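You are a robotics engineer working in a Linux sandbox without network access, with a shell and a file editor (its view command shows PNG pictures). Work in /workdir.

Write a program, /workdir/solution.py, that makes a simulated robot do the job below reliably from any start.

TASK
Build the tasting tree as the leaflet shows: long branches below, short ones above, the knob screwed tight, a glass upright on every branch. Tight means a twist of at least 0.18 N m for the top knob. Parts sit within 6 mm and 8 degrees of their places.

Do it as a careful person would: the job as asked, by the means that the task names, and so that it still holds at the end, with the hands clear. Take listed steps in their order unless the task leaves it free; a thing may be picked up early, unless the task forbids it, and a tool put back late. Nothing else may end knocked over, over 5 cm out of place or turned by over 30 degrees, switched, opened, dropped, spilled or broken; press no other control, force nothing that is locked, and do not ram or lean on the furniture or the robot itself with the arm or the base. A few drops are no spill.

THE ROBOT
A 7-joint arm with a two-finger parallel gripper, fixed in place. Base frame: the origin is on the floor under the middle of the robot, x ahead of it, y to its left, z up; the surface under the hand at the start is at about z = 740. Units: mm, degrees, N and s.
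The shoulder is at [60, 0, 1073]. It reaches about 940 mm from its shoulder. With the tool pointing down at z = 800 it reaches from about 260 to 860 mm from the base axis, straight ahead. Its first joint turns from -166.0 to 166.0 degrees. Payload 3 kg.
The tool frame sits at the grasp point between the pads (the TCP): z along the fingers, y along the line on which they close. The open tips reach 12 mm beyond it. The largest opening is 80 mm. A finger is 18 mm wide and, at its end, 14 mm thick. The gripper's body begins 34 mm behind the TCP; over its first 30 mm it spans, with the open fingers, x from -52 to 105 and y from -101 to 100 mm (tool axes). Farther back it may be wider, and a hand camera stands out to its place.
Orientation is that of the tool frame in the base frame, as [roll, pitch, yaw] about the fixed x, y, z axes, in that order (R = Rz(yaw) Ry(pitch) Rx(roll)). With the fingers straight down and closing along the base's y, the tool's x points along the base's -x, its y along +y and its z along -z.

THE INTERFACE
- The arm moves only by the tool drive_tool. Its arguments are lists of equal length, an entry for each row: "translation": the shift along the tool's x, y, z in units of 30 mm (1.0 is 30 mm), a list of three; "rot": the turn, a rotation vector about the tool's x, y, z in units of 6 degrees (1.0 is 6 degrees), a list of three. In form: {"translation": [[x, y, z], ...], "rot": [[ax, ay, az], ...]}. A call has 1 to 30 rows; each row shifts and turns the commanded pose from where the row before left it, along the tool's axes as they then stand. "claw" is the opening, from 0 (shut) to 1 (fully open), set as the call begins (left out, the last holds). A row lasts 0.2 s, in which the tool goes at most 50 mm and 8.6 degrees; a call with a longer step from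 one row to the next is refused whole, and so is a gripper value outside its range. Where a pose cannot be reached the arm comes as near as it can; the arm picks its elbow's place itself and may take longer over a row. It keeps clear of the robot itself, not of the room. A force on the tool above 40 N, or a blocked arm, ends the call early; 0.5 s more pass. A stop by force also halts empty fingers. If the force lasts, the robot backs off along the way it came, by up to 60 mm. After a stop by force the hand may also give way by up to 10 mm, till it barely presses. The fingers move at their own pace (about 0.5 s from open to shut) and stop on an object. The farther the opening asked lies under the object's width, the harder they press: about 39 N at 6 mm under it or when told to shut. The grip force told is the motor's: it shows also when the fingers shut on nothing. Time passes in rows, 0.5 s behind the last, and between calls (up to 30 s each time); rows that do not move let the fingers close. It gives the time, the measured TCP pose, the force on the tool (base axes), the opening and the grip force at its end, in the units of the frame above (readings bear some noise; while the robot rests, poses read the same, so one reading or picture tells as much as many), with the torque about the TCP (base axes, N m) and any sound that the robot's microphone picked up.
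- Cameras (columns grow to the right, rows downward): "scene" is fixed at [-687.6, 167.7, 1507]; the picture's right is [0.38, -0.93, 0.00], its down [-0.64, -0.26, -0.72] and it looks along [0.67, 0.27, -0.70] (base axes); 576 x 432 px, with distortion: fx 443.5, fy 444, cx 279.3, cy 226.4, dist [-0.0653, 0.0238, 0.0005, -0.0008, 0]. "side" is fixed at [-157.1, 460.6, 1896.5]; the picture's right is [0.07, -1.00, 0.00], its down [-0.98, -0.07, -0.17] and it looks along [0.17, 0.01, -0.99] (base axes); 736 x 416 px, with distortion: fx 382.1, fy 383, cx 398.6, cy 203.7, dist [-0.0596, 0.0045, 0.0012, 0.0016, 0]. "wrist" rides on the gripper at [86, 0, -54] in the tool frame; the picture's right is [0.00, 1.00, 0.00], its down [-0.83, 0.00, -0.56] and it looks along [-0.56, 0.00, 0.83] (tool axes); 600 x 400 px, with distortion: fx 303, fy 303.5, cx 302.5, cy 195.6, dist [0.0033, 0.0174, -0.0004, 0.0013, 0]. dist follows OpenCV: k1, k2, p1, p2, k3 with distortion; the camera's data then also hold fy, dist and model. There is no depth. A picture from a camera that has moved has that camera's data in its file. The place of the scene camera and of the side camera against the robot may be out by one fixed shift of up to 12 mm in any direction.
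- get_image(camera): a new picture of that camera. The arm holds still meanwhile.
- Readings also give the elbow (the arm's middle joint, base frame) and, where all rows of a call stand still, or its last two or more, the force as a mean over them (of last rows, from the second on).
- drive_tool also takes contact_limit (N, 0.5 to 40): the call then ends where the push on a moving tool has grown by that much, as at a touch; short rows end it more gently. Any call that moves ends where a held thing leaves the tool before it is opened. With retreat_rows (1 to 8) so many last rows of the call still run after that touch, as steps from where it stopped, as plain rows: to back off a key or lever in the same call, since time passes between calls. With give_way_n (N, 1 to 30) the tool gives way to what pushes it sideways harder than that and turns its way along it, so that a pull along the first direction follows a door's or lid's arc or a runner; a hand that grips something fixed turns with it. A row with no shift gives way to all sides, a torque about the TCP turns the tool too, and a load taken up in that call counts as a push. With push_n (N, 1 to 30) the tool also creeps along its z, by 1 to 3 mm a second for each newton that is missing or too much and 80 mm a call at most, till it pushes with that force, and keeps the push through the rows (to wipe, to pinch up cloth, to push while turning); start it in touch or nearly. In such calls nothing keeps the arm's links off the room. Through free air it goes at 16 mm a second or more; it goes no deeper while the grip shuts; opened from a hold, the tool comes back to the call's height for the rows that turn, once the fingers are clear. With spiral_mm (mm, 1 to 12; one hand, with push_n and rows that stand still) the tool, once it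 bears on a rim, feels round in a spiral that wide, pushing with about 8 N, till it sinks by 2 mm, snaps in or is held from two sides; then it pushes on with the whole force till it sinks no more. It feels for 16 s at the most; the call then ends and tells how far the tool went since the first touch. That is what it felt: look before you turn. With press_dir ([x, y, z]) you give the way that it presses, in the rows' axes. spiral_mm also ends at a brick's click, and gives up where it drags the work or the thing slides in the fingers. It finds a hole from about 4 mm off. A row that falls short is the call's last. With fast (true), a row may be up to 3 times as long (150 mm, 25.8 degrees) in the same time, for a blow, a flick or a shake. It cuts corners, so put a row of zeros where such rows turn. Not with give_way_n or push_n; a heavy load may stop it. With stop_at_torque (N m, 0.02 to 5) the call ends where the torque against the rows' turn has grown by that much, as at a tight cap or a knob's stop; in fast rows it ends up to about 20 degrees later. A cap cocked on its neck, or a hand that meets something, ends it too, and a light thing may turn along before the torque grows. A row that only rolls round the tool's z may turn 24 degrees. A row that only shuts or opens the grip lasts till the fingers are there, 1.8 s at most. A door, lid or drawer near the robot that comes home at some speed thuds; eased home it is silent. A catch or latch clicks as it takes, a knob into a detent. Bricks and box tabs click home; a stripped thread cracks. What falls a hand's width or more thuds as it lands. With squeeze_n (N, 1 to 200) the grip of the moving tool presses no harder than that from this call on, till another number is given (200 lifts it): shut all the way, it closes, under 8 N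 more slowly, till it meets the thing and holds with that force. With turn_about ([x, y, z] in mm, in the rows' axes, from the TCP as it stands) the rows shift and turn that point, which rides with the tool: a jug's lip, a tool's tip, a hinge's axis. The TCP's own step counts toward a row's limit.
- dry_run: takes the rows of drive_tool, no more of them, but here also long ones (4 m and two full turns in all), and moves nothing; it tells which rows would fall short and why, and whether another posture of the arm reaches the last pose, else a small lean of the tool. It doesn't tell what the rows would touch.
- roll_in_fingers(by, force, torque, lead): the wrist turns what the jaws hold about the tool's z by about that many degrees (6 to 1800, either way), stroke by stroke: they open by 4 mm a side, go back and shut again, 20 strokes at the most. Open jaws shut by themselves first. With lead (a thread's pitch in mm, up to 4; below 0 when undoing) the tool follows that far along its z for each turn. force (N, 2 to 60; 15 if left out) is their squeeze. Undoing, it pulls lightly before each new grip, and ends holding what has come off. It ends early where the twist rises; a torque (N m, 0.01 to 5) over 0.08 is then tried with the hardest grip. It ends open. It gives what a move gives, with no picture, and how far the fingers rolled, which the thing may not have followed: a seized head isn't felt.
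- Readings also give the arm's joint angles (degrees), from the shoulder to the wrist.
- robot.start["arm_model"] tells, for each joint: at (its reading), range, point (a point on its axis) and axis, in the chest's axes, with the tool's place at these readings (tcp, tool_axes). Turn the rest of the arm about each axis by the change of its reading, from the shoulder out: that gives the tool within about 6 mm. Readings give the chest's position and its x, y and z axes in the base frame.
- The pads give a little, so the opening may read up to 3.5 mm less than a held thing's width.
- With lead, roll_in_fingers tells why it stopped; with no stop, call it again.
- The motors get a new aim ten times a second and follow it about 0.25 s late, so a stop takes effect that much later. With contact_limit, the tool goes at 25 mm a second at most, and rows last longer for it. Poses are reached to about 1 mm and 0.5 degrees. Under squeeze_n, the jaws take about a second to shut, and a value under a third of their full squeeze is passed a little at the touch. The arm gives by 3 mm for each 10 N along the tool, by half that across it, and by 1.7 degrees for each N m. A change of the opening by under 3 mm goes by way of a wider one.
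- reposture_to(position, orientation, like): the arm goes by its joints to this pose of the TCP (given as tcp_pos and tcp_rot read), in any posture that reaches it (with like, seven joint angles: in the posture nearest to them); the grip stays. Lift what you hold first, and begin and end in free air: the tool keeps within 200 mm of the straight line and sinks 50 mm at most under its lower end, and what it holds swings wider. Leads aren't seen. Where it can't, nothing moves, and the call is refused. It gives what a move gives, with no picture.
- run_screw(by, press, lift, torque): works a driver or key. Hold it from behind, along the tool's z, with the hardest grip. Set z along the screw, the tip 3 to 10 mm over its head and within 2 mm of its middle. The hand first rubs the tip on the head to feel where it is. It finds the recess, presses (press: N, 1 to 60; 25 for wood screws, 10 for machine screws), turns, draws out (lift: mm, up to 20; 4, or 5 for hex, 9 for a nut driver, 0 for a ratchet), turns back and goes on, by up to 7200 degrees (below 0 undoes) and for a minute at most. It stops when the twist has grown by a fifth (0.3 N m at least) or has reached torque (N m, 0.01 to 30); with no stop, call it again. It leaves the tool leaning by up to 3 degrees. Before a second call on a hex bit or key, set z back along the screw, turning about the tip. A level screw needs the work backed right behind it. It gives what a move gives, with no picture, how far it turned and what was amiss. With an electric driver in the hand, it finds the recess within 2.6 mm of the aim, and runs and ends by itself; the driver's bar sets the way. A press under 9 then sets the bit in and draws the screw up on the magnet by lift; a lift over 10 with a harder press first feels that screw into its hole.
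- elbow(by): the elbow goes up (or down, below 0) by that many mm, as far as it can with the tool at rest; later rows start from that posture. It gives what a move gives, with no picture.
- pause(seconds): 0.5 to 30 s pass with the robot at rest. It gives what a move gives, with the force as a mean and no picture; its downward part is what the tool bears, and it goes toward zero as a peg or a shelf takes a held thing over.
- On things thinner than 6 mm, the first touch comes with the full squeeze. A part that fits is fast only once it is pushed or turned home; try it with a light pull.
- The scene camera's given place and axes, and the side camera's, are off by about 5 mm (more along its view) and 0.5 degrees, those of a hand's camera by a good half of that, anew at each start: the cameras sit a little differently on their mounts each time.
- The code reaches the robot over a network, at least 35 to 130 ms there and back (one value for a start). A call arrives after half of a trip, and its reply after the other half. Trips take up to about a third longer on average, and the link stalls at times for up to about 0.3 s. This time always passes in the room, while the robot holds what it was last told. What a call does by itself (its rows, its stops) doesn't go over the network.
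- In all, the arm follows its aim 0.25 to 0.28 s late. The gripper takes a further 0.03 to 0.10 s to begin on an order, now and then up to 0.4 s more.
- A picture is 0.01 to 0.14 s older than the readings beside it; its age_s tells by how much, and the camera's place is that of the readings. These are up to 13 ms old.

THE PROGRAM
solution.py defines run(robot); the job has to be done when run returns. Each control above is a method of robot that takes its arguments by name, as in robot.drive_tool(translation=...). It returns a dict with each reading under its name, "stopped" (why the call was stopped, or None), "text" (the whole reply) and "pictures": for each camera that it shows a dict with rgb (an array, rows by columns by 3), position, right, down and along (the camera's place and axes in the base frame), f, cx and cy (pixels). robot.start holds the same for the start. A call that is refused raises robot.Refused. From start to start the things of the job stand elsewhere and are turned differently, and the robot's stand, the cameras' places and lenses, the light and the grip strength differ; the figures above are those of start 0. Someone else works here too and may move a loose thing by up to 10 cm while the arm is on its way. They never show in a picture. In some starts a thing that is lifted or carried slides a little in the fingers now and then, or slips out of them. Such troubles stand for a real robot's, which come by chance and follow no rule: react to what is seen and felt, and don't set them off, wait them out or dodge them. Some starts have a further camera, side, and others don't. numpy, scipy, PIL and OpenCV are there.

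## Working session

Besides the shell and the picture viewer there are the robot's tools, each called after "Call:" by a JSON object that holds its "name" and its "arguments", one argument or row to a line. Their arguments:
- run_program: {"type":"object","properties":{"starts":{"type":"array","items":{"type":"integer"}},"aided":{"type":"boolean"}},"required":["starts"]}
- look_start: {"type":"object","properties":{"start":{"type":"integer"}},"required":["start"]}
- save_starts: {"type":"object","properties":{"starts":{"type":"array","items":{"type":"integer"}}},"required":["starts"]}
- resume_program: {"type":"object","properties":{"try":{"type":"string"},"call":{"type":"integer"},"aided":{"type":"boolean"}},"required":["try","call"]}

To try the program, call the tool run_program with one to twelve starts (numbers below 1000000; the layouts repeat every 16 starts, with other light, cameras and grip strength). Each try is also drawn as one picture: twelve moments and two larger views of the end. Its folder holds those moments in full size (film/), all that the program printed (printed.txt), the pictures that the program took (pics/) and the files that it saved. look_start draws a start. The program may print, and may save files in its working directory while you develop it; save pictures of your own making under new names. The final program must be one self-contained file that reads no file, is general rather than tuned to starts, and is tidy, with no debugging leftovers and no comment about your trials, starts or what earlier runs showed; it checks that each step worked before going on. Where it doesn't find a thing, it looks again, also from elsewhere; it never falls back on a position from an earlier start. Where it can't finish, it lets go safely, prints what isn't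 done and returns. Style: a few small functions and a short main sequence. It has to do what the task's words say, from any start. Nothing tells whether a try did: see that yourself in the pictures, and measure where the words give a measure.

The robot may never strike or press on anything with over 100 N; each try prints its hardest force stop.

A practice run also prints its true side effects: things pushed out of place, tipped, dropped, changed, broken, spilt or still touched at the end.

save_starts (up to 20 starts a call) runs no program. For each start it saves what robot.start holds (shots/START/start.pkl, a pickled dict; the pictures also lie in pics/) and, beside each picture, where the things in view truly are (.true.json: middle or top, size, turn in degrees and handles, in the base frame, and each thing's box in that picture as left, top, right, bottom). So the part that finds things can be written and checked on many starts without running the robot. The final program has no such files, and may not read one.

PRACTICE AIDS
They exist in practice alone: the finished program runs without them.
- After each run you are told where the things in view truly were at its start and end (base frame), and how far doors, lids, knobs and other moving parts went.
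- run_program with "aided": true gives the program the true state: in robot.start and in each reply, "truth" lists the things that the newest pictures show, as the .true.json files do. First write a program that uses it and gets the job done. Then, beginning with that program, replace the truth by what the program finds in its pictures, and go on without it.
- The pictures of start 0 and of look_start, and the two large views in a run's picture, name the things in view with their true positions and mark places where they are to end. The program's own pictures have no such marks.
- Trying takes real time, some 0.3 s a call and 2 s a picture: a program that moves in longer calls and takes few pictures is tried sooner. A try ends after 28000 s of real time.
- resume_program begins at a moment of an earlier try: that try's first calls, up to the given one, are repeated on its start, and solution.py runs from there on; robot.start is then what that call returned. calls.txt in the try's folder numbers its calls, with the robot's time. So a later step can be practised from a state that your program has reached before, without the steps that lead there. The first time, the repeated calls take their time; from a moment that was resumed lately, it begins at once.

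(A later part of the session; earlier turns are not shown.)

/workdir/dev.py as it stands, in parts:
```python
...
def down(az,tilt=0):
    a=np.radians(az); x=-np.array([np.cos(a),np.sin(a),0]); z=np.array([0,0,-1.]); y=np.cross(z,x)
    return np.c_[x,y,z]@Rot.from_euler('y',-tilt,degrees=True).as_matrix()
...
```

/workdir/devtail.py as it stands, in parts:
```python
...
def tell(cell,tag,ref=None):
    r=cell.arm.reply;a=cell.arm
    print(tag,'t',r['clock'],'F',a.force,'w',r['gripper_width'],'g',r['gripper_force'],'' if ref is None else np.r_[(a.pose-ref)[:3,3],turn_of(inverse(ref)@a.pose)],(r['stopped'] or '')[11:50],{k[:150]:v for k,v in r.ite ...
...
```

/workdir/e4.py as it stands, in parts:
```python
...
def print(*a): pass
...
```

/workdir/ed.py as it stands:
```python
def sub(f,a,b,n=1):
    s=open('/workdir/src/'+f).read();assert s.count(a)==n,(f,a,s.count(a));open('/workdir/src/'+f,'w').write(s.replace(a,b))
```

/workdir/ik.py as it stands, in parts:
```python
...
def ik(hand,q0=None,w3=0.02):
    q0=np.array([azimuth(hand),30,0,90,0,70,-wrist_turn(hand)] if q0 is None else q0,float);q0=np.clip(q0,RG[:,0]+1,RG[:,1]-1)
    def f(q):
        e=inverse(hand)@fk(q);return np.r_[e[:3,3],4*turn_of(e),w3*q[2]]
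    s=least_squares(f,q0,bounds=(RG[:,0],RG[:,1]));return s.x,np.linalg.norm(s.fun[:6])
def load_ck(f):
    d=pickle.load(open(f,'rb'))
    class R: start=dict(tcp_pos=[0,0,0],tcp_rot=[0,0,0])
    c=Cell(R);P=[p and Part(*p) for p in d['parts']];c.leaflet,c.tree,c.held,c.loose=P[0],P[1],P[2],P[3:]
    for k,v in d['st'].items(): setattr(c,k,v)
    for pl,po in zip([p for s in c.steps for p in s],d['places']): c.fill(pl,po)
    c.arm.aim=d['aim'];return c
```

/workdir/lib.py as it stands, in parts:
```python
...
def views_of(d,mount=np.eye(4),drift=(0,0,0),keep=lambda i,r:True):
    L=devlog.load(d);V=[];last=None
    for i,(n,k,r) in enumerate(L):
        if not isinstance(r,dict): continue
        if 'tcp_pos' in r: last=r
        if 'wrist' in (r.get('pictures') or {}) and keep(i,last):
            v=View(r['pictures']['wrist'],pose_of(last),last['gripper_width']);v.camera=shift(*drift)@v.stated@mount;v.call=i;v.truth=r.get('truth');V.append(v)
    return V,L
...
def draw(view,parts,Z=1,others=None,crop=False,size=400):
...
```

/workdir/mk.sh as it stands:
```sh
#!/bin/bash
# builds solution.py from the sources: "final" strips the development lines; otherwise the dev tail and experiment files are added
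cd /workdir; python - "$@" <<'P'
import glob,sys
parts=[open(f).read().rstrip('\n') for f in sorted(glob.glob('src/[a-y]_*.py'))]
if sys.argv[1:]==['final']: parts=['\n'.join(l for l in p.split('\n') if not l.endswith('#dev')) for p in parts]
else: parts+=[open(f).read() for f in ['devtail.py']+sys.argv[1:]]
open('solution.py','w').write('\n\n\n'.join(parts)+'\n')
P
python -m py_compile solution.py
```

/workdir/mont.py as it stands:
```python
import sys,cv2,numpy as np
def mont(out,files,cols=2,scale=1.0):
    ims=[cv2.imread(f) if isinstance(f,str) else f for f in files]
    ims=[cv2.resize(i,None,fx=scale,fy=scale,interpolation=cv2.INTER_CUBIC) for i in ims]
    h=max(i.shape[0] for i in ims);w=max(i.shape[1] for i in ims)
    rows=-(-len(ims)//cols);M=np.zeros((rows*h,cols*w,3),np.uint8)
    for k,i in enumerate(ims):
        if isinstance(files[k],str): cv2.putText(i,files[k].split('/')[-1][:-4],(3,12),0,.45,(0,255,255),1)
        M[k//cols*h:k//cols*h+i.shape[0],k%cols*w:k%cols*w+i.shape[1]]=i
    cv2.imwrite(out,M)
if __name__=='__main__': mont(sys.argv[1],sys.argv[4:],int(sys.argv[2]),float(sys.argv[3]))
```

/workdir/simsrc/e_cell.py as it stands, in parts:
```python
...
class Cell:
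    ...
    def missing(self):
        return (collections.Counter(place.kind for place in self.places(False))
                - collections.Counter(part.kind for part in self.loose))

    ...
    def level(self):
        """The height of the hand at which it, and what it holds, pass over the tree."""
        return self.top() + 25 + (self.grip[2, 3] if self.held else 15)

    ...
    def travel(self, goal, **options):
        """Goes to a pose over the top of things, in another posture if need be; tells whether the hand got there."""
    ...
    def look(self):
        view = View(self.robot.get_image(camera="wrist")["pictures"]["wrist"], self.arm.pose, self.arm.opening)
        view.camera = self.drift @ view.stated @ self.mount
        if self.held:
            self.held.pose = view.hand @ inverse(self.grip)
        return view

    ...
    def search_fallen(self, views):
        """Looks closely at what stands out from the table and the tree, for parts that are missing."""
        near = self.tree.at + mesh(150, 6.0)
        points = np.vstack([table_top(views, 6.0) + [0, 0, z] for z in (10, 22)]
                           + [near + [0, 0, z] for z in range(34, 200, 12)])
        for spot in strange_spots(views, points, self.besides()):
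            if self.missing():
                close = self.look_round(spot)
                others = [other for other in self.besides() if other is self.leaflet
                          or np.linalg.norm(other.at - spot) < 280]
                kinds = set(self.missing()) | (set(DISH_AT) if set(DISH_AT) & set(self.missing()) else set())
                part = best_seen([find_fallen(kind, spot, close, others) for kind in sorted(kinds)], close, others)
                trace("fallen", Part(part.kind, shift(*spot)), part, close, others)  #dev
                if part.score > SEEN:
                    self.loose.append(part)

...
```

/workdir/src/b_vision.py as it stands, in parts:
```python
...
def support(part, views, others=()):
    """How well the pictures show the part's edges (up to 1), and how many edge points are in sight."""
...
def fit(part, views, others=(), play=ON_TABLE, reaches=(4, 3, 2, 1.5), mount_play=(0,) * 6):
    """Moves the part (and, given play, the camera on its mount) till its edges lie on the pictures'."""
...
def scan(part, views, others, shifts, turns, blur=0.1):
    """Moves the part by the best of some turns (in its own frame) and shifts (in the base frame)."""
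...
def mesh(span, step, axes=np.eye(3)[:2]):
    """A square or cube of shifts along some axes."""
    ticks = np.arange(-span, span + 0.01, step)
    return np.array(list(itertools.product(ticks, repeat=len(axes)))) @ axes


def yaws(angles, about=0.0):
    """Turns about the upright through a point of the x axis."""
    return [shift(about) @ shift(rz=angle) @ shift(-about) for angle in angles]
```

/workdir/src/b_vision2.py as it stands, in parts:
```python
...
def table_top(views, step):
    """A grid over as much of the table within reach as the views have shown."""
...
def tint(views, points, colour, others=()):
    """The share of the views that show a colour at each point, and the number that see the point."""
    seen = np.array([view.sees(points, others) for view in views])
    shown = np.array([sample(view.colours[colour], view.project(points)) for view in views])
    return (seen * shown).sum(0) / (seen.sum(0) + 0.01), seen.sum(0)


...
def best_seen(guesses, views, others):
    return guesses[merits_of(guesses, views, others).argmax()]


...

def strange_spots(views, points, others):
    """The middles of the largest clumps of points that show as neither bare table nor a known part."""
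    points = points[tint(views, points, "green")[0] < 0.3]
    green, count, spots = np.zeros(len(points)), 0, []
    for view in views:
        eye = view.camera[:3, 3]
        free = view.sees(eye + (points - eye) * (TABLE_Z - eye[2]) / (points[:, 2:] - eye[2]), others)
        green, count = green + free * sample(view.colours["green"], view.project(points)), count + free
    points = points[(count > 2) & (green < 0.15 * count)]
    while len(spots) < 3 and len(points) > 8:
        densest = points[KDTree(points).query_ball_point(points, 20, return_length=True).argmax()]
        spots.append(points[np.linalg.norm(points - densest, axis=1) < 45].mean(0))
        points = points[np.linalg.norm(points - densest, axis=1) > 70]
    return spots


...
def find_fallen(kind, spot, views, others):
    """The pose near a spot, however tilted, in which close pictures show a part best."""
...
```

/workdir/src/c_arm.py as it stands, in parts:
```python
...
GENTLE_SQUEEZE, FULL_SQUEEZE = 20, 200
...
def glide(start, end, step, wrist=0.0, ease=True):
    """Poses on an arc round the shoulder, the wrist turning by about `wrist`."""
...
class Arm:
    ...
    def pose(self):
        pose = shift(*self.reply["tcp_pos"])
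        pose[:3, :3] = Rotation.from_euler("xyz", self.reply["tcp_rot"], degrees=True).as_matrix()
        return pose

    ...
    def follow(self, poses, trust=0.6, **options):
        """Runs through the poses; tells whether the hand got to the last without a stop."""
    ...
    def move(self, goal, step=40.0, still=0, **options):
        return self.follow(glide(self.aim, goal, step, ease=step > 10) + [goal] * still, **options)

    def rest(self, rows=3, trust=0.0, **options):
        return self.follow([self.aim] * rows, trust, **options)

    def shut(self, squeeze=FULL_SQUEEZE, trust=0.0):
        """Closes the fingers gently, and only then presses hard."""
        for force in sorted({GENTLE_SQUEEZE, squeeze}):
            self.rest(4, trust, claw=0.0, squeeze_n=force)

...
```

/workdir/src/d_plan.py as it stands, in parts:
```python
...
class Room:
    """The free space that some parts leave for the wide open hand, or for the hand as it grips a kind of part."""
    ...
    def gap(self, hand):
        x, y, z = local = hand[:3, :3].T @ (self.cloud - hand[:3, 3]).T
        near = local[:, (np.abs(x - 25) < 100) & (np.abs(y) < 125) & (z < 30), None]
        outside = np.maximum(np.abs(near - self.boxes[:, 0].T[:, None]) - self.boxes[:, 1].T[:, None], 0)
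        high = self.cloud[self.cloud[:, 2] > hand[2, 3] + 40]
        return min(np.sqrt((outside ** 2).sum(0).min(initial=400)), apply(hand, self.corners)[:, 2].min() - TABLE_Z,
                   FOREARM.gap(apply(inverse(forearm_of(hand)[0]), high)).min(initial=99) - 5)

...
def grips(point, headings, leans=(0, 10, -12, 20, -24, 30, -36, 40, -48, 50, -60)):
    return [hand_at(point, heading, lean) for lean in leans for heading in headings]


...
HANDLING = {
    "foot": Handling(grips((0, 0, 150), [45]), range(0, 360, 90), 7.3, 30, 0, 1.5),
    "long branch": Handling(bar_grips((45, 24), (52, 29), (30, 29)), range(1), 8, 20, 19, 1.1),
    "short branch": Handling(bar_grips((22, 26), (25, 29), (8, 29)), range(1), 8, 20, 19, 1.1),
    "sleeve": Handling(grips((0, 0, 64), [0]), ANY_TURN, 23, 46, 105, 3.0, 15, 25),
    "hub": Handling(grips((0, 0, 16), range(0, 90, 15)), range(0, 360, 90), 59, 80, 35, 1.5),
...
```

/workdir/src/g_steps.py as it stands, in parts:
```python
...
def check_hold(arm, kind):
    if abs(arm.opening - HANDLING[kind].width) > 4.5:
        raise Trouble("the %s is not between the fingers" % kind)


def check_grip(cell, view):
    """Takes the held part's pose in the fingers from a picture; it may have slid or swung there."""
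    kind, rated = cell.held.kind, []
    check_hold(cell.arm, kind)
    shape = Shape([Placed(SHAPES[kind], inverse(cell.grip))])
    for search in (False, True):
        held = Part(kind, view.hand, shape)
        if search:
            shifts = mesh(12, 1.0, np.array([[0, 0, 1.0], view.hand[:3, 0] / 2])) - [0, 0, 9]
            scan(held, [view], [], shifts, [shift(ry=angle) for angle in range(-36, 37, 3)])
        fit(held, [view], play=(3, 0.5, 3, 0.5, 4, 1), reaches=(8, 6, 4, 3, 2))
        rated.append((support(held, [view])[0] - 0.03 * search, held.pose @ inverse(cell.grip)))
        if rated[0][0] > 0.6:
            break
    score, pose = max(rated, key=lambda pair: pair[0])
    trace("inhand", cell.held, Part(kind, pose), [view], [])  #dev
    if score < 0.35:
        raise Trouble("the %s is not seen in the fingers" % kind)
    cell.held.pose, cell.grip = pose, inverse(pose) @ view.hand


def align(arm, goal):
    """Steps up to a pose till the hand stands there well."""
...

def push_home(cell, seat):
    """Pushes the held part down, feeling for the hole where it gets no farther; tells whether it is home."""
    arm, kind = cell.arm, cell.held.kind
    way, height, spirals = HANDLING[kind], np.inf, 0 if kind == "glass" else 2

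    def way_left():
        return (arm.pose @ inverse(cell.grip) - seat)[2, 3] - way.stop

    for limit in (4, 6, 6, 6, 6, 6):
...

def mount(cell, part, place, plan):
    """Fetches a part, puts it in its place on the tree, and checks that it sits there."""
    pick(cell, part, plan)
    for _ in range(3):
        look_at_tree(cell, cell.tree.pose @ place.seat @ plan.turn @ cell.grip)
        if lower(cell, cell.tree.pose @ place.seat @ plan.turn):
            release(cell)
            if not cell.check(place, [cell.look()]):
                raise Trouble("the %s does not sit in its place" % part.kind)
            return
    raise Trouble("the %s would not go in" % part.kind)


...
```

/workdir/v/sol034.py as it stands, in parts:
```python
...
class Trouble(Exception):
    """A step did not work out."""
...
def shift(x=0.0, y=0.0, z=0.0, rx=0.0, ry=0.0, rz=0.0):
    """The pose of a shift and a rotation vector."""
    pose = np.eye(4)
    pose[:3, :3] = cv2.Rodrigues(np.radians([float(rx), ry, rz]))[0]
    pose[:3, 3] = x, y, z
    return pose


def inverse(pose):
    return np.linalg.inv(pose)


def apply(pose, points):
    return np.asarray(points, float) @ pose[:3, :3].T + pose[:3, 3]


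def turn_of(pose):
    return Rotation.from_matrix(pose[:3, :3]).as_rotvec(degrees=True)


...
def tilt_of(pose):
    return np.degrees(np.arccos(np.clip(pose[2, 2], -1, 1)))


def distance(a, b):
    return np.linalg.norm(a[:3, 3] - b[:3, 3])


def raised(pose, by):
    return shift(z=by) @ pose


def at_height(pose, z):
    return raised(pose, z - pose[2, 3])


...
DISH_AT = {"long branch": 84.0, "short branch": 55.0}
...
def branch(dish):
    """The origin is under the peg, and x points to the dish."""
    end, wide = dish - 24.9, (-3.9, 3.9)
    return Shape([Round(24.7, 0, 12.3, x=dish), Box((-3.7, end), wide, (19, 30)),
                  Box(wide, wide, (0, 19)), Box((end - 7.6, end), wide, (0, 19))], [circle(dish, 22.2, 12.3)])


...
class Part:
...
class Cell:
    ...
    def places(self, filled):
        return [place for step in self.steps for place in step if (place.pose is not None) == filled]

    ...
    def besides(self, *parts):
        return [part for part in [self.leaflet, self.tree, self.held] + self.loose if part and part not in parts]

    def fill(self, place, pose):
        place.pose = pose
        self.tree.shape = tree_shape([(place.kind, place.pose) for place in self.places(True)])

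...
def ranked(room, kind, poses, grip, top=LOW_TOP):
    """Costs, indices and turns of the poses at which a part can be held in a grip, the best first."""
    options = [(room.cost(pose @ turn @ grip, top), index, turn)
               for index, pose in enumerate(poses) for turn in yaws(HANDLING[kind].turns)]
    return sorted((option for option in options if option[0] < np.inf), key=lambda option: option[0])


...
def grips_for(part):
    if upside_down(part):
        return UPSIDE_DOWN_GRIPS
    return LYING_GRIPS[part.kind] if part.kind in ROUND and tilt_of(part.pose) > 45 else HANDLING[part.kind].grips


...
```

```bash
cd /workdir; cat > t9.py <<'E'
exec(open('/workdir/lib.py').read());exec(open('/workdir/ik.py').read())
import glob,re,sys
for d in sorted(glob.glob('runs/03[46]_*'))+sorted(glob.glob('runs/032_*')):
    T=open(d+'/printed.txt').read()
    cks=re.findall(r'refit (long|short) branch[^\n]*\nCK (p\S+) call (\d+)',T)
    calls={int(c) for _,_,c in cks};V,L=views_of(d,keep=lambda i,r:i in calls);V={v.call:v for v in V};del L
    for kind,name,call in cks:
        if int(call) not in V or not os.path.exists(f'{d}/{name}.ck'): continue
        c=load_ck(f'{d}/{name}.ck');v=V[int(call)];v.camera=c.drift@v.stated@c.mount
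        pl=[p for p in c.places(True) if p.kind==kind+' branch']
        if not pl: continue
        p=min(pl,key=lambda p:np.linalg.norm(apply(c.tree.pose@p.seat,[40,0,0])[:2]-v.hand[:2,3]));old=p.pose;c.fill(p,None)
        seat=c.tree.pose@p.seat;a=Part(p.kind,c.tree.pose@old);oth=c.besides()
        best=None
        for up in (5,9,13):
            b=Part(p.kind,raised(seat,up)@shift(ry=up/3))
            scan(b,[v],oth,mesh(2,1),yaws([0,-2,2]));fit(b,[v],oth,(1,1,2,.3,1.5,1))
            s=support(b,[v],oth)[0]
            if best is None or s>best[0]: best=s,b
        e=inverse(seat)@best[1].pose;e0=inverse(p.seat)@old
        print(d[5:],name,kind,'%.2f'%support(a,[v],oth)[0],np.r_[e0[:3,3],turn_of(e0)[1]].round(1),'| %.2f'%best[0],np.r_[e[:3,3],turn_of(e)[1]].round(1),'<<<' if best[0]>support(a,[v],oth)[0] and e[2,3]>4.5 else '',flush=True)
E
sed -i '2s/.*/import glob,re,sys,os/' t9.py; timeout 550 python t9.py
```

```text
034_start22 p1 long 0.71 [ 0.5 -0.5  1.   1.1] | 0.72 [-0.1 -0.6  4.2  3.2] 
034_start22 p2 long 0.65 [0.1 0.3 0.6 0.1] | 0.63 [0.  0.5 8.2 5.4] 
034_start22 p3 long 0.67 [ 0.6 -0.2 -0.8 -0.6] | 0.74 [0.5 0.2 5.5 1.2] <<<
034_start22 p3 long 0.54 [ 0.6 -0.2 -0.8 -0.6] | 0.64 [-3.   1.7  2.8  1. ] 
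034_start22 p4 long 0.65 [-0.2  0.2  0.6  0.7] | 0.61 [-0.   0.   6.5  3.7] 
034_start22 p8 short 0.64 [ 1.1  0.3  0.3 -0.5] | 0.63 [0.3 0.3 3.3 2.5] 
034_start22 p9 short 0.64 [ 0.2 -0.6 -0.   0.9] | 0.62 [ 0.1 -0.6  4.1  2.8] 
034_start22 p10 short 0.57 [-0.7 -0.2 -0.9  0.7] | 0.55 [0.  0.3 3.8 2. ] 
034_start22 p11 short 0.63 [ 0.5 -0.3  0.1 -0. ] | 0.59 [ 0.1 -0.2  3.7  2.4] 
034_start24 p1 long 0.74 [-0.6  0.5  1.2  1. ] | 0.73 [-0.8  0.4  3.4  2.7] 
034_start24 p2 long 0.76 [0.1 0.3 0.9 0.3] | 0.75 [-0.   0.3  3.1  1.6] 
034_start24 p2 long 0.00 [-0.6  0.5  1.2  1. ] | 0.00 [ 2.  -2.   5.   1.7] 
034_start24 p3 long 0.67 [-0.7  0.3  1.   1.1] | 0.62 [-0.3 -0.7  5.8  3.1] 
034_start30 p1 long 0.69 [1.1 0.3 1.1 0.2] | 0.70 [0.2 0.2 3.6 2.5] 
034_start30 p2 long 0.64 [-0.1  0.3 -0.5  0.6] | 0.63 [-0.4 -0.   4.5  3.4] 
034_start30 p3 long 0.66 [-0.  -0.2  1.2  1.2] | 0.66 [-0.4 -0.2  4.1  3.3] 
034_start30 p3 long 0.00 [-0.1  0.3 -0.5  0.6] | 0.00 [ 2.5 -1.3  5.   1.7] 
034_start30 p4 long 0.63 [-0.9  0.1 -1.   1.4] | 0.58 [0.1 0.4 5.3 3.1] 
034_start30 p8 short 0.47 [ 0.4 -0.4  1.   1.2] | 0.43 [ 0.3 -0.4  4.3  3.6] 
034_start30 p9 short 0.66 [0.2 0.4 1.  0.4] | 0.64 [-0.1  0.2  3.7  2.8] 
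034_start30 p10 short 0.49 [-0.4 -0.3 -0.1  0.7] | 0.42 [ 2.1 -0.1  3.6  0.5] 
034_start30 p11 short 0.63 [0.2 0.7 1.1 0.3] | 0.61 [-0.2  0.7  3.5  2.4] 
034_start32 p1 long 0.72 [-0.3  0.6  0.8  1.7] | 0.66 [-0.2  0.6  4.6  3.6] 
034_start32 p2 long 0.78 [-0.3  0.1  1.1  1.3] | 0.78 [-0.5  0.1  2.9  2.6] 
034_start32 p3 long 0.71 [-0.   0.2  0.5  0.9] | 0.71 [-0.3  1.1  1.6  1.7] 
034_start32 p4 long 0.70 [ 1.3 -1.   1.2  1.3] | 0.66 [ 1.5 -1.   4.8  3.1] 
034_start32 p8 short 0.64 [ 0.3 -0.2 -0.7  1.1] | 0.60 [ 0.9 -0.3  2.2  1.9] 
034_start32 p9 short 0.70 [-1.1 -0.8 -0.3  0.8] | 0.62 [ 0.2 -0.6  4.7  2.5] 
034_start32 p10 short 0.62 [ 1.9 -0.2  0.2  0.3] | 0.61 [1.6 0.  2.6 1.9] 
034_start32 p11 short 0.71 [0.6 0.4 0.1 0.2] | 0.69 [0.8 0.6 3.4 2.4] 
036_start19 p1_152 long 0.74 [-0.5 -0.4  0.7  0.9] | 0.76 [-0.7 -0.2  2.7  2.4] 
036_start19 p2_175 long 0.72 [0.1 0.2 0.9 1. ] | 0.71 [-0.1  0.1  2.8  2.5] 
036_start19 p3_198 long 0.75 [-0.4  0.2  0.9  1. ] | 0.74 [-0.6  0.1  2.6  2.2] 
036_start19 p4_224 long 0.71 [-0.1  0.   1.1  0.9] | 0.71 [-0.2  0.   3.   2.3] 
036_start19 p8_317 short 0.65 [-0.4  0.5 -0.5  1.3] | 0.63 [0.3 0.  2.3 2.1] 
036_start19 p9_338 short 0.68 [-0.4 -0.2  0.7  0.2] | 0.65 [0.5 0.  4.3 2. ] 
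036_start19 p10_358 short 0.69 [-0.6  1.6  0.5  0.3] | 0.66 [0.5 0.7 4.5 2. ] 
036_start19 p11_378 short 0.63 [-0.4  0.3 -0.9  0.8] | 0.61 [0.  0.3 4.7 3.1] 
036_start24 p1_97 long 0.72 [-0.3 -0.8  1.   1.1] | 0.72 [-0.5 -0.1  2.9  2.4] 
036_start24 p2_120 long 0.78 [-0.6 -0.1  0.9  0.7] | 0.72 [-0.1  0.1  7.4  4.5] 
036_start24 p3_154 long 0.67 [-1.1  0.4  1.   1.3] | 0.61 [-1.   0.4  5.9  3.8] 
036_start24 p4_177 long 0.72 [-0.8  0.4 -0.   0.2] | 0.78 [-0.2  0.4  6.   2.2] <<<
036_start24 p8_301 short 0.68 [-0.1  0.3  0.6  0.2] | 0.65 [0.1 0.2 3.8 2.6] 
036_start24 p9_320 short 0.62 [-0.1  0.6  0.9  0.4] | 0.59 [ 0.7 -0.5  4.8  2.7] 
036_start24 p10_341 short 0.68 [-0.6 -0.2  0.4  0.6] | 0.62 [ 1.8 -0.4  4.   2.7] 
036_start24 p10_358 short 0.00 [-0.1  0.6  0.9  0.4] | 0.00 [ 2.8 -0.   5.   1.7] 
036_start24 p11_381 short 0.69 [-1.1 -0.2 -0.3  0.8] | 0.65 [-0.4 -0.1  6.1  4.5] 
036_start28 p1_148 long 0.68 [0.3 0.6 0.6 0.9] | 0.68 [0.2 0.7 3.  2.4] 
036_start28 p2_198 long 0.70 [-0.2  0.7  0.8  1.1] | 0.69 [-0.5  0.7  3.1  2.9] 
036_start28 p3_219 long 0.77 [0.7 1.  0.9 0.2] | 0.77 [0.2 1.  4.3 2.8] 
036_start28 p4_243 long 0.73 [ 0.3 -0.2  1.6 -1. ] | 0.74 [-0.  -0.7  6.8  2.1] <<<
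036_start28 p8_337 short 0.65 [-0.3  0.5  0.4  0.6] | 0.63 [-0.3  0.3  3.1  2.2] 
036_start28 p9_356 short 0.71 [0.7 0.6 0.6 0. ] | 0.68 [0.  0.6 4.3 2.8] 
036_start28 p10_377 short 0.66 [ 0.4 -0.9 -0.4  0.6] | 0.64 [ 0.5 -0.8  3.9  2.4] 
036_start28 p11_399 short 0.61 [0.6 0.3 0.4 0.8] | 0.62 [ 0.5 -0.   1.5  1.7] 
036_start41 p1_57 long 0.67 [-0.3  0.7  1.2 -0.1] | 0.71 [-0.6  0.   6.6  3.5] <<<
036_start41 p2_77 long 0.71 [-0.   0.3  1.1  0.8] | 0.70 [-0.2  0.3  2.8  2. ] 
036_start41 p3_141 long 0.68 [-0.1  0.   1.3  0.7] | 0.68 [-0.1 -0.1  2.4  1.4] 
036_start41 p4_166 long 0.67 [-1.4  0.1  0.9  0.7] | 0.72 [-0.4 -0.1  9.1  3.4] <<<
032_start101 p1 long 0.67 [-0.3  0.2  0.5  0.4] | 0.68 [-0.5  0.3  3.   2.2] 
032_start101 p2 long 0.72 [ 0.2 -0.3  0.8  0.7] | 0.71 [-0.  -0.3  1.9  1.6] 
032_start101 p3 long 0.76 [-0.1 -0.9  0.9  0.9] | 0.74 [-0.3 -0.9  6.9  5. ] 
032_start101 p4 long 0.72 [-0.5  0.7  0.2  0.5] | 0.67 [-0.8  0.6  8.2  4.9] 
032_start101 p8 short 0.67 [-0.3  0.3  0.1  0.4] | 0.68 [0.3 0.3 2.6 2.1] 
032_start101 p9 short 0.61 [-0.3 -0.1 -0.7  0.1] | 0.55 [3.5 0.2 4.6 0.3] 
032_start101 p10 short 0.69 [-0.5  0.4  0.4 -0.2] | 0.66 [-0.6  0.3  3.8  2.4] 
032_start101 p10 short 0.00 [-0.3 -0.1 -0.7  0.1] | 0.00 [2.8 0.1 5.  1.7] 
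032_start101 p11 short 0.61 [-0.8  1.   0.5  0.3] | 0.63 [-0.7  1.   2.8  2.5] 
032_start230 p1 long 0.72 [0.2 0.  0.4 0.9] | 0.71 [-0.2 -0.1  3.1  2.6] 
032_start230 p2 long 0.69 [-0.5 -0.4  0.3  0.6] | 0.68 [-0.3 -0.3  4.8  3.4] 
032_start230 p3 long 0.76 [0.6 0.1 1.2 1. ] | 0.76 [ 0.2 -1.1  3.6  2.7] 
032_start34 p1 long 0.74 [-0.6 -0.5  0.   1.4] | 0.74 [-0.3 -0.5  2.6  2.2] 
032_start34 p2 long 0.75 [-0.2  0.3  1.1  1.2] | 0.74 [-0.3  0.   2.6  2.1] 
032_start34 p3 long 0.76 [-0.3 -0.9 -0.2  0.6] | 0.77 [-0.3 -1.   1.9  1.6] 
032_start34 p3 long 0.00 [-0.2  0.3  1.1  1.2] | 0.00 [2.8 0.  5.  1.7] 
032_start34 p4 long 0.74 [-1.1  0.3  0.1  1.8] | 0.72 [-0.6  0.2  2.7  2.4] 
032_start34 p8 short 0.67 [-0.2  0.2  0.3 -0. ] | 0.68 [-0.1  0.1  2.3  1.6] 
032_start34 p9 short 0.68 [-0.3 -0.3 -0.2  1.1] | 0.64 [ 1.2 -0.3  4.2  1.5] 
032_start34 p10 short 0.68 [-0.7 -0.2 -0.1  1. ] | 0.62 [0.1 0.3 5.1 3.5] 
032_start34 p11 short 0.70 [ 0.1 -0.3  0.5  0.2] | 0.66 [ 0.9 -0.2  3.9  1.6] 
032_start40 p1 long 0.71 [-0.3 -0.4  0.8  1.3] | 0.71 [-0.8 -0.3  2.6  2.6] 
032_start40 p2 long 0.74 [ 0.  -0.3  0.6  1.3] | 0.73 [-0.1 -0.3  3.   2.7] 
032_start40 p3 long 0.66 [-0.4  0.6  0.9  1.1] | 0.57 [0.  0.5 4.9 2.6] 
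032_start40 p4 long 0.75 [ 0.4 -0.   0.8  0.9] | 0.75 [ 0.1 -1.3  2.9  2.3] 
032_start40 p8 short 0.69 [0.2 1.2 0.3 0.5] | 0.67 [0.5 1.2 4.2 3. ] 
032_start40 p9 short 0.65 [-0.1 -0.7 -0.9  0.7] | 0.56 [2.3 0.1 4.  2. ] 
032_start40 p10 short 0.68 [ 0.4 -0.2  0.3  0.5] | 0.67 [ 0.4 -0.2  2.6  1.9] 
032_start40 p10 short 0.00 [-0.1 -0.7 -0.9  0.7] | 0.00 [ 2.8 -0.   5.   1.7] 
032_start40 p11 short 0.75 [ 0.  -0.5  0.3  0.2] | 0.73 [-0.4 -0.4  3.5  3.2] 
032_start43 p1 long 0.67 [-0.3 -0.3  0.8  0.8] | 0.67 [-0.6 -0.6  2.9  2.5] 
032_start43 p2 long 0.67 [-0.3  0.3  0.5  0.8] | 0.67 [-0.4  0.2  1.9  1.7] 
032_start43 p3 long 0.73 [ 0.  -0.4  1.2  0.9] | 0.73 [-0.2 -0.4  3.7  2.6] 
032_start43 p4 long 0.68 [-0.7  0.  -0.2  1. ] | 0.66 [-0.7 -0.3  3.6  2.9] 
032_start43 p8 short 0.62 [-0.5  1.   1.3  1.8] | 0.56 [0.1 0.8 3.9 3.2] 
032_start43 p9 short 0.60 [-0.2  0.3  0.5  0.1] | 0.57 [-0.3 -1.1  2.9  1.6] 
032_start43 p10 short 0.60 [ 0.3 -0.4  0.9  0.4] | 0.60 [ 0.4 -0.4  2.8  1.8] 
032_start43 p11 short 0.59 [-0.6 -0.3  0.6  1.3] | 0.51 [ 1.7 -0.2  3.5  0.3] 
032_start44 p1 long 0.72 [-0.3  0.5  0.7  0.8] | 0.71 [-0.4 -0.6  3.   2.2] 
032_start44 p2 long 0.73 [-0.4 -0.4  1.   1.2] | 0.72 [-0.7 -0.3  3.   2.8] 
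032_start44 p3 long 0.67 [-0.3  0.1  0.1 -0.4] | 0.71 [-0.5  0.4  8.3  2.9] <<<
032_start44 p4 long 0.71 [-0.7  0.6  0.   0.6] | 0.68 [-0.5  0.4  4.6  3.3] 
032_start44 p8 short 0.66 [ 0.5  0.5  0.2 -0.5] | 0.63 [0.7 0.5 4.3 2.5] 
032_start44 p9 short 0.67 [ 0.3 -0.4  0.2  0.1] | 0.67 [ 0.6 -0.4  3.6  2.9] 
032_start44 p10 short 0.67 [-0.4  0.3 -0.5  1. ] | 0.63 [-0.8  0.1  3.1  1.8] 
032_start44 p11 short 0.63 [-0.8 -0.4  0.8  0.5] | 0.61 [-0.7 -0.5  4.3  3.4] 
032_start46 p1 long 0.72 [0.1 0.2 0.8 1. ] | 0.72 [0.  0.2 2.3 1.9] 
032_start46 p2 long 0.69 [ 0.2 -0.   0.4  1. ] | 0.67 [0.1 0.  3.2 2.7] 
032_start46 p3 long 0.69 [-0.3  0.4  1.1  1.2] | 0.70 [-0.2  0.3  2.8  2.2] 
032_start47 p1 long 0.68 [0.3 0.1 1.1 0.9] | 0.67 [0.2 0.1 2.8 2.1] 
032_start47 p2 long 0.66 [ 0.2  0.7 -0.4  0.4] | 0.64 [-0.   0.6  2.7  2. ] 
032_start47 p3 long 0.70 [-0.2  0.   1.2  1. ] | 0.69 [-0.6  0.1  4.5  3.4] 
032_start47 p4 long 0.63 [-2.8 -0.9 -0.6  1.1] | 0.60 [-2.1 -0.8  5.3  2.8] 
032_start47 p8 short 0.62 [ 0.7 -0.1 -0.1  0.5] | 0.59 [ 0.5 -0.2  4.5  3.1] 
032_start47 p9 short 0.64 [ 0.2 -0.2  0.7  0.5] | 0.63 [ 0.1 -0.2  3.3  2.2] 
032_start47 p10 short 0.64 [0.4 1.3 0.6 0.2] | 0.62 [ 0.3 -0.3  3.2  2.2] 
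032_start47 p11 short 0.67 [-0.6  0.3  1.   1. ] | 0.67 [-0.7  0.3  1.5  1.5] 
```

```bash
cd /workdir; cp -r src src_old5; python - <<'E'
from ed import sub
sub('c_arm.py','''        """Closes the fingers gently, and only then presses hard."""
        for force in sorted({GENTLE_SQUEEZE, squeeze}):
''','''        """Closes the fingers; from wide open they close gently, and only then press hard."""
        for force in sorted({GENTLE_SQUEEZE if self.opening > 40 else squeeze, squeeze}):
''')
sub('g_steps.py','''    for search in (False, True):
        held = Part(kind, view.hand, shape)
        if search:
            shifts = mesh(12, 1.0, np.array([[0, 0, 1.0], view.hand[:3, 0] / 2])) - [0, 0, 9]
            scan(held, [view], [], shifts, [shift(ry=angle) for angle in range(-36, 37, 3)])
        fit(held, [view], play=(3, 0.5, 3, 0.5, 4, 1), reaches=(8, 6, 4, 3, 2))
        rated.append((support(held, [view])[0] - 0.03 * search, held.pose @ inverse(cell.grip)))
        if rated[0][0] > 0.6:
            break
    score, pose = max(rated, key=lambda pair: pair[0])
''','''    slides = mesh(12, 1.0, np.array([[0, 0, 1.0], view.hand[:3, 0] / 2])) - [0, 0, 9]
    for swings in ([], [0], range(-36, 37, 3)):
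        held = Part(kind, view.hand, shape)
        if swings:
            scan(held, [view], [], slides, [shift(ry=angle) for angle in swings])
        fit(held, [view], play=(3, 0.5, 3, 0.5, 4, 1), reaches=(8, 6, 4, 3, 2))
        score = support(held, [view])[0]
        moved = distance(held.pose, view.hand) + np.linalg.norm(turn_of(inverse(view.hand) @ held.pose))
        rated.append((score - 0.003 * moved - 0.015 * bool(swings), score, held.pose @ inverse(cell.grip)))
        print("   hyp", len(swings), round(score, 2), round(moved, 1))  #dev
        if rated[0][1] > 0.6:
            break
    _, score, pose = max(rated, key=lambda rating: rating[0])
''')
s=open('src/g_steps.py').read()
a=s.index('def push_home');b=s.index('def mount(')
s=s[:a]+'''def way_left(cell, seat):
    """How far the held part has yet to go down."""
    return (cell.arm.pose @ inverse(cell.grip) - seat)[2, 3] - HANDLING[cell.held.kind].stop


def press_down(cell, seat, limit):
    """Sets the held part upright where it is, and presses it down, giving way to the sides."""
    arm, kind = cell.arm, cell.held.kind
    upright = seat @ shift(ry=-0.7 * (kind in DISH_AT))
    upright[:3, 3] = (arm.aim @ inverse(cell.grip))[:3, 3]
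    end = at_height(upright, seat[2, 3] + HANDLING[kind].stop - 4)
    poses = glide(upright @ cell.grip, end @ cell.grip, HANDLING[kind].creep, ease=False)
    arm.follow(poses + poses[-1:], give_way_n=1, contact_limit=limit)
    tell(cell, "pushed", seat @ cell.grip)  #dev
    check_hold(arm, kind)


def push_home(cell, seat):
    """Pushes the held part down, feeling for the hole where it gets no farther; tells whether it is home."""
    arm, way = cell.arm, HANDLING[cell.held.kind]
    height, spirals = np.inf, 0 if cell.held.kind == "glass" else 2
    for limit in (4, 6, 6, 6, 6, 6):
        press_down(cell, seat, limit)
        stuck = way_left(cell, seat) > height - 1.5
        if way_left(cell, seat) < (min(4.5, (way.entry - way.stop) / 2) if stuck else 2.2):
            return True
        if stuck and not spirals:
            return False
        if stuck:
            spirals -= 1
            arm.rest(5, 1.0, push_n=4, spiral_mm=4, press_dir=(-arm.aim[2, :3]).tolist())
            tell(cell, "spiral", seat @ cell.grip)  #dev
        height = way_left(cell, seat)
        if np.linalg.norm((arm.pose @ inverse(cell.grip) - seat)[:2, 3]) > 7:
            return False
        if height < 2.2:
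            return True
    return False


def has_room(cell, seat):
    """Whether the hand, as it now holds the part, can bring it all the way to its seat."""
    kind = cell.held.kind
    return Room([cell.leaflet, cell.tree], kind).gap(raised(seat @ cell.grip, HANDLING[kind].stop)) > 0


def insert(cell, seat):
    """Pushes the held part home; a branch may swing in the fingers and jam, so it is looked at and pushed on."""
    for _ in range(3):
        if not push_home(cell, seat):
            return False
        if cell.held.kind not in DISH_AT:
            return True
        check_grip(cell, cell.look())
        print("  way left %.1f" % way_left(cell, seat))  #dev
        if way_left(cell, seat) < 3.8:
            return True
        if way_left(cell, seat) > 12 or not has_room(cell, seat):
            return False
    return False


def lower(cell, seat):
    """Brings the held part down on its seat, or else up again; tells whether it is home."""
    arm, kind = cell.arm, cell.held.kind
    entry = HANDLING[kind].entry
    if not has_room(cell, seat):
        raise Trouble("the %s has moved too far in the fingers" % kind)
    if not cell.travel(raised(seat @ cell.grip, max(cell.level() - (seat @ cell.grip)[2, 3], entry + 8))):
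        raise Trouble("the place of the %s is out of reach" % kind)
    if not arm.move(raised(seat @ cell.grip, entry + 8), 5.0, contact_limit=5):
        raise Trouble("the %s met something over the tree" % kind)
    view = cell.look()
    check_grip(cell, view)
    print("  tree under the hand %.2f/%d" % support(cell.tree, [view], [cell.held]))  #dev
    if support(cell.tree, [view], [cell.held])[0] < 0.25:
        raise Trouble("the tree is not under the hand")
    align(arm, raised(seat @ cell.grip, entry + 4))
    if insert(cell, seat):
        return True
    arm.move(raised(arm.aim, seat[2, 3] + entry + 8 - (arm.aim @ inverse(cell.grip))[2, 3]), 3.0)
    return False


'''+s[b:]
open('src/g_steps.py','w').write(s)
sub('b_vision2.py','''def strange_spots(views, points, others):
    """The middles of the largest clumps of points that show as neither bare table nor a known part."""
    points = points[tint(views, points, "green")[0] < 0.3]
    green, count, spots = np.zeros(len(points)), 0, []
''','''def clumps(points, most):
    """The middles of the largest clumps of some points."""
    spots = []
    while len(spots) < most and len(points) > 8:
        densest = points[KDTree(points).query_ball_point(points, 20, return_length=True).argmax()]
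        spots.append(points[np.linalg.norm(points - densest, axis=1) < 45].mean(0))
        points = points[np.linalg.norm(points - densest, axis=1) > 70]
    return spots


def red_spots(views, points, others):
    """Where the knob's colour shows from several sides, other than on the leaflet."""
    red, seen = tint(views, points, "red", others)
    points = points[(red > 0.55) & (seen > 2)]
    for leaflet in (other for other in others if other.kind == "leaflet"):
        points = points[leaflet.shape.gap(apply(inverse(leaflet.pose), points)) > 12]
    return clumps(points, 1)


def strange_spots(views, points, others):
    """Where something shows that is neither bare table nor a known part."""
    points = points[tint(views, points, "green")[0] < 0.3]
    green, count = np.zeros(len(points)), 0
''')
sub('b_vision2.py','''    points = points[(count > 2) & (green < 0.15 * count)]
    while len(spots) < 3 and len(points) > 8:
        densest = points[KDTree(points).query_ball_point(points, 20, return_length=True).argmax()]
        spots.append(points[np.linalg.norm(points - densest, axis=1) < 45].mean(0))
        points = points[np.linalg.norm(points - densest, axis=1) > 70]
    return spots
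''','''    return clumps(points[(count > 2) & (green < 0.15 * count)], 3)
''')
sub('e_cell.py','''        for spot in strange_spots(views, points, self.besides()):
''','''        spots = red_spots(views, points, self.besides()) if "knob" in self.missing() else []
        for spot in spots + strange_spots(views, points, self.besides()):
''')
sub('e_cell.py','range(34, 200, 12)','range(34, 210, 12)')
E
grep -n "Setback\|^CK" runs/036_start41/printed.txt | head -12; python jl.py runs/036_start41 222 325 | grep -c img
```

```text
13:CK p0_35 call 35 t 87.3 real 108
25:CK p1_57 call 57 t 140.0 real 165
37:CK p2_77 call 77 t 182.1 real 220
50:Setback: the long branch has moved too far in the fingers.
57:CK p2_121 call 121 t 278.3 real 348
69:CK p3_141 call 141 t 338.6 real 410
82:CK p4_166 call 166 t 390.6 real 481
91:CK p5_186 call 186 t 434.6 real 531
101:CK p6_205 call 205 t 470.7 real 567
112:Setback: the knob does not sit in its place.
127:CK p6_320 call 320 t 799.1 real 883
128:Setback: found no knob that can be brought to the tree.
41
```

```bash
cd /workdir; cat > t10.py <<'E'
exec(open('/workdir/lib.py').read());exec(open('/workdir/ik.py').read())
d='runs/036_start41';c=load_ck(d+'/p6_320.ck')
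V,L=views_of(d,c.mount,c.drift[:3,3],keep=lambda i,r:222<i<270)
print([(v.call,round(v.hand[2,3])) for v in V])
near=c.tree.at+mesh(150,6.0)
for views in (V[:16],V):
    points=np.vstack([table_top(views,6.0)+[0,0,z] for z in (10,22)]+[near+[0,0,z] for z in range(34,210,12)])
    sp=red_spots(views,points,c.besides());print(sp,c.tree.at)
close=[v for v in V if v.hand[2,3]<1150][:4];print([v.call for v in close])
oth=[c.leaflet,c.tree]
p=find_fallen('knob',sp[0],close,oth);p=best_seen([p],close,oth);print(p.score,p.at,tilt_of(p.pose),(inverse(c.tree.pose)@p.pose)[:3,3])
cv2.imwrite('v/a.png',np.hstack([draw(v,[p],others=oth,crop=True,size=300) for v in close]))
c.loose.append(p)
for g in grips_for(p)[:4]: print([round(o[0],1) for o in ranked(Room([c.leaflet,c.tree],'knob'),'knob',[p.pose],g)][:5])
E
python t10.py
```

```text
[(226, 965), (230, 1186), (232, 1184), (234, 1186), (236, 1184), (239, 964), (241, 972), (243, 963), (245, 972), (247, 1186), (249, 1184), (251, 1184), (253, 1185), (255, 911), (257, 919), (262, 968), (264, 920), (267, 911), (269, 922)]
[array([223.6 , 561.82, 920.46])] [241.34 566.8  740.42]
[array([223.6 , 561.82, 920.46])] [241.34 566.8  740.42]
[226, 239, 241, 243]
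0.420212374715002 [240.51 542.47 918.35] 93.16079790916996 [  6.72 -23.4  177.93]
[]
[]
```

View /workdir/v/a.png

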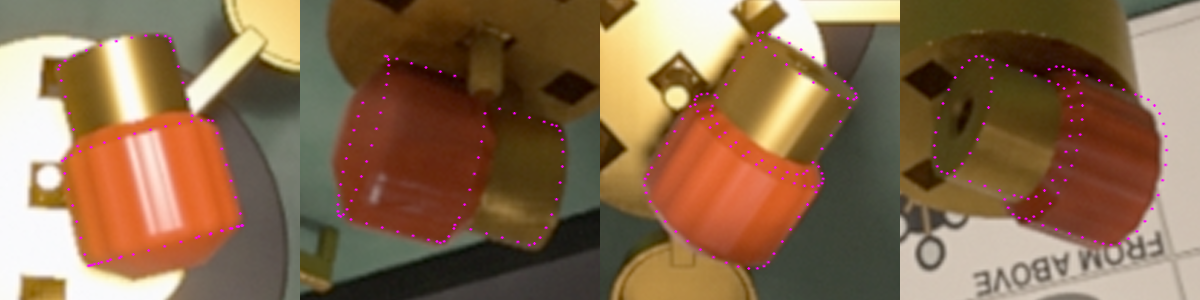

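```bash
cd /workdir; cat > t11.py <<'E'
exec(open('/workdir/lib.py').read());exec(open('/workdir/ik.py').read())
d='runs/036_start41';c=load_ck(d+'/p6_205.ck')
V,L=views_of(d,c.mount,c.drift[:3,3],keep=lambda i,r:205<i<226)
def trace(tag,part,trial,views,others):
    e=inverse(part.pose)@trial.pose;print(tag,np.r_[e[:3,3],turn_of(e)],support(trial,views))
c.held=Part('knob',np.eye(4));c.grip=HANDLING['knob'].grips[0]@shift(-1.4);c.arm.reply=dict(gripper_width=27)
for v in V[1:]:
    print(v.call);c.held.pose=v.hand@inverse(c.grip);check_grip(c,v)
E
python t11.py
```

```text
215
   hyp 0 0.25 3.5
   hyp 1 0.33 7.2
   hyp 25 0.52 13.3
inhand [  6.85  -0.01   0.65   0.43 -10.94   0.05] (np.float64(0.5232340663393872), 61)
218
   hyp 0 0.43 2.1
   hyp 1 0.46 1.2
   hyp 25 0.5 43.6
inhand [-0.58  0.28 -0.41  0.45  0.52 -0.09] (np.float64(0.4619465998243283), 59)
```

```bash
cd /workdir; ./mk.sh
```

```text
(no output)
```

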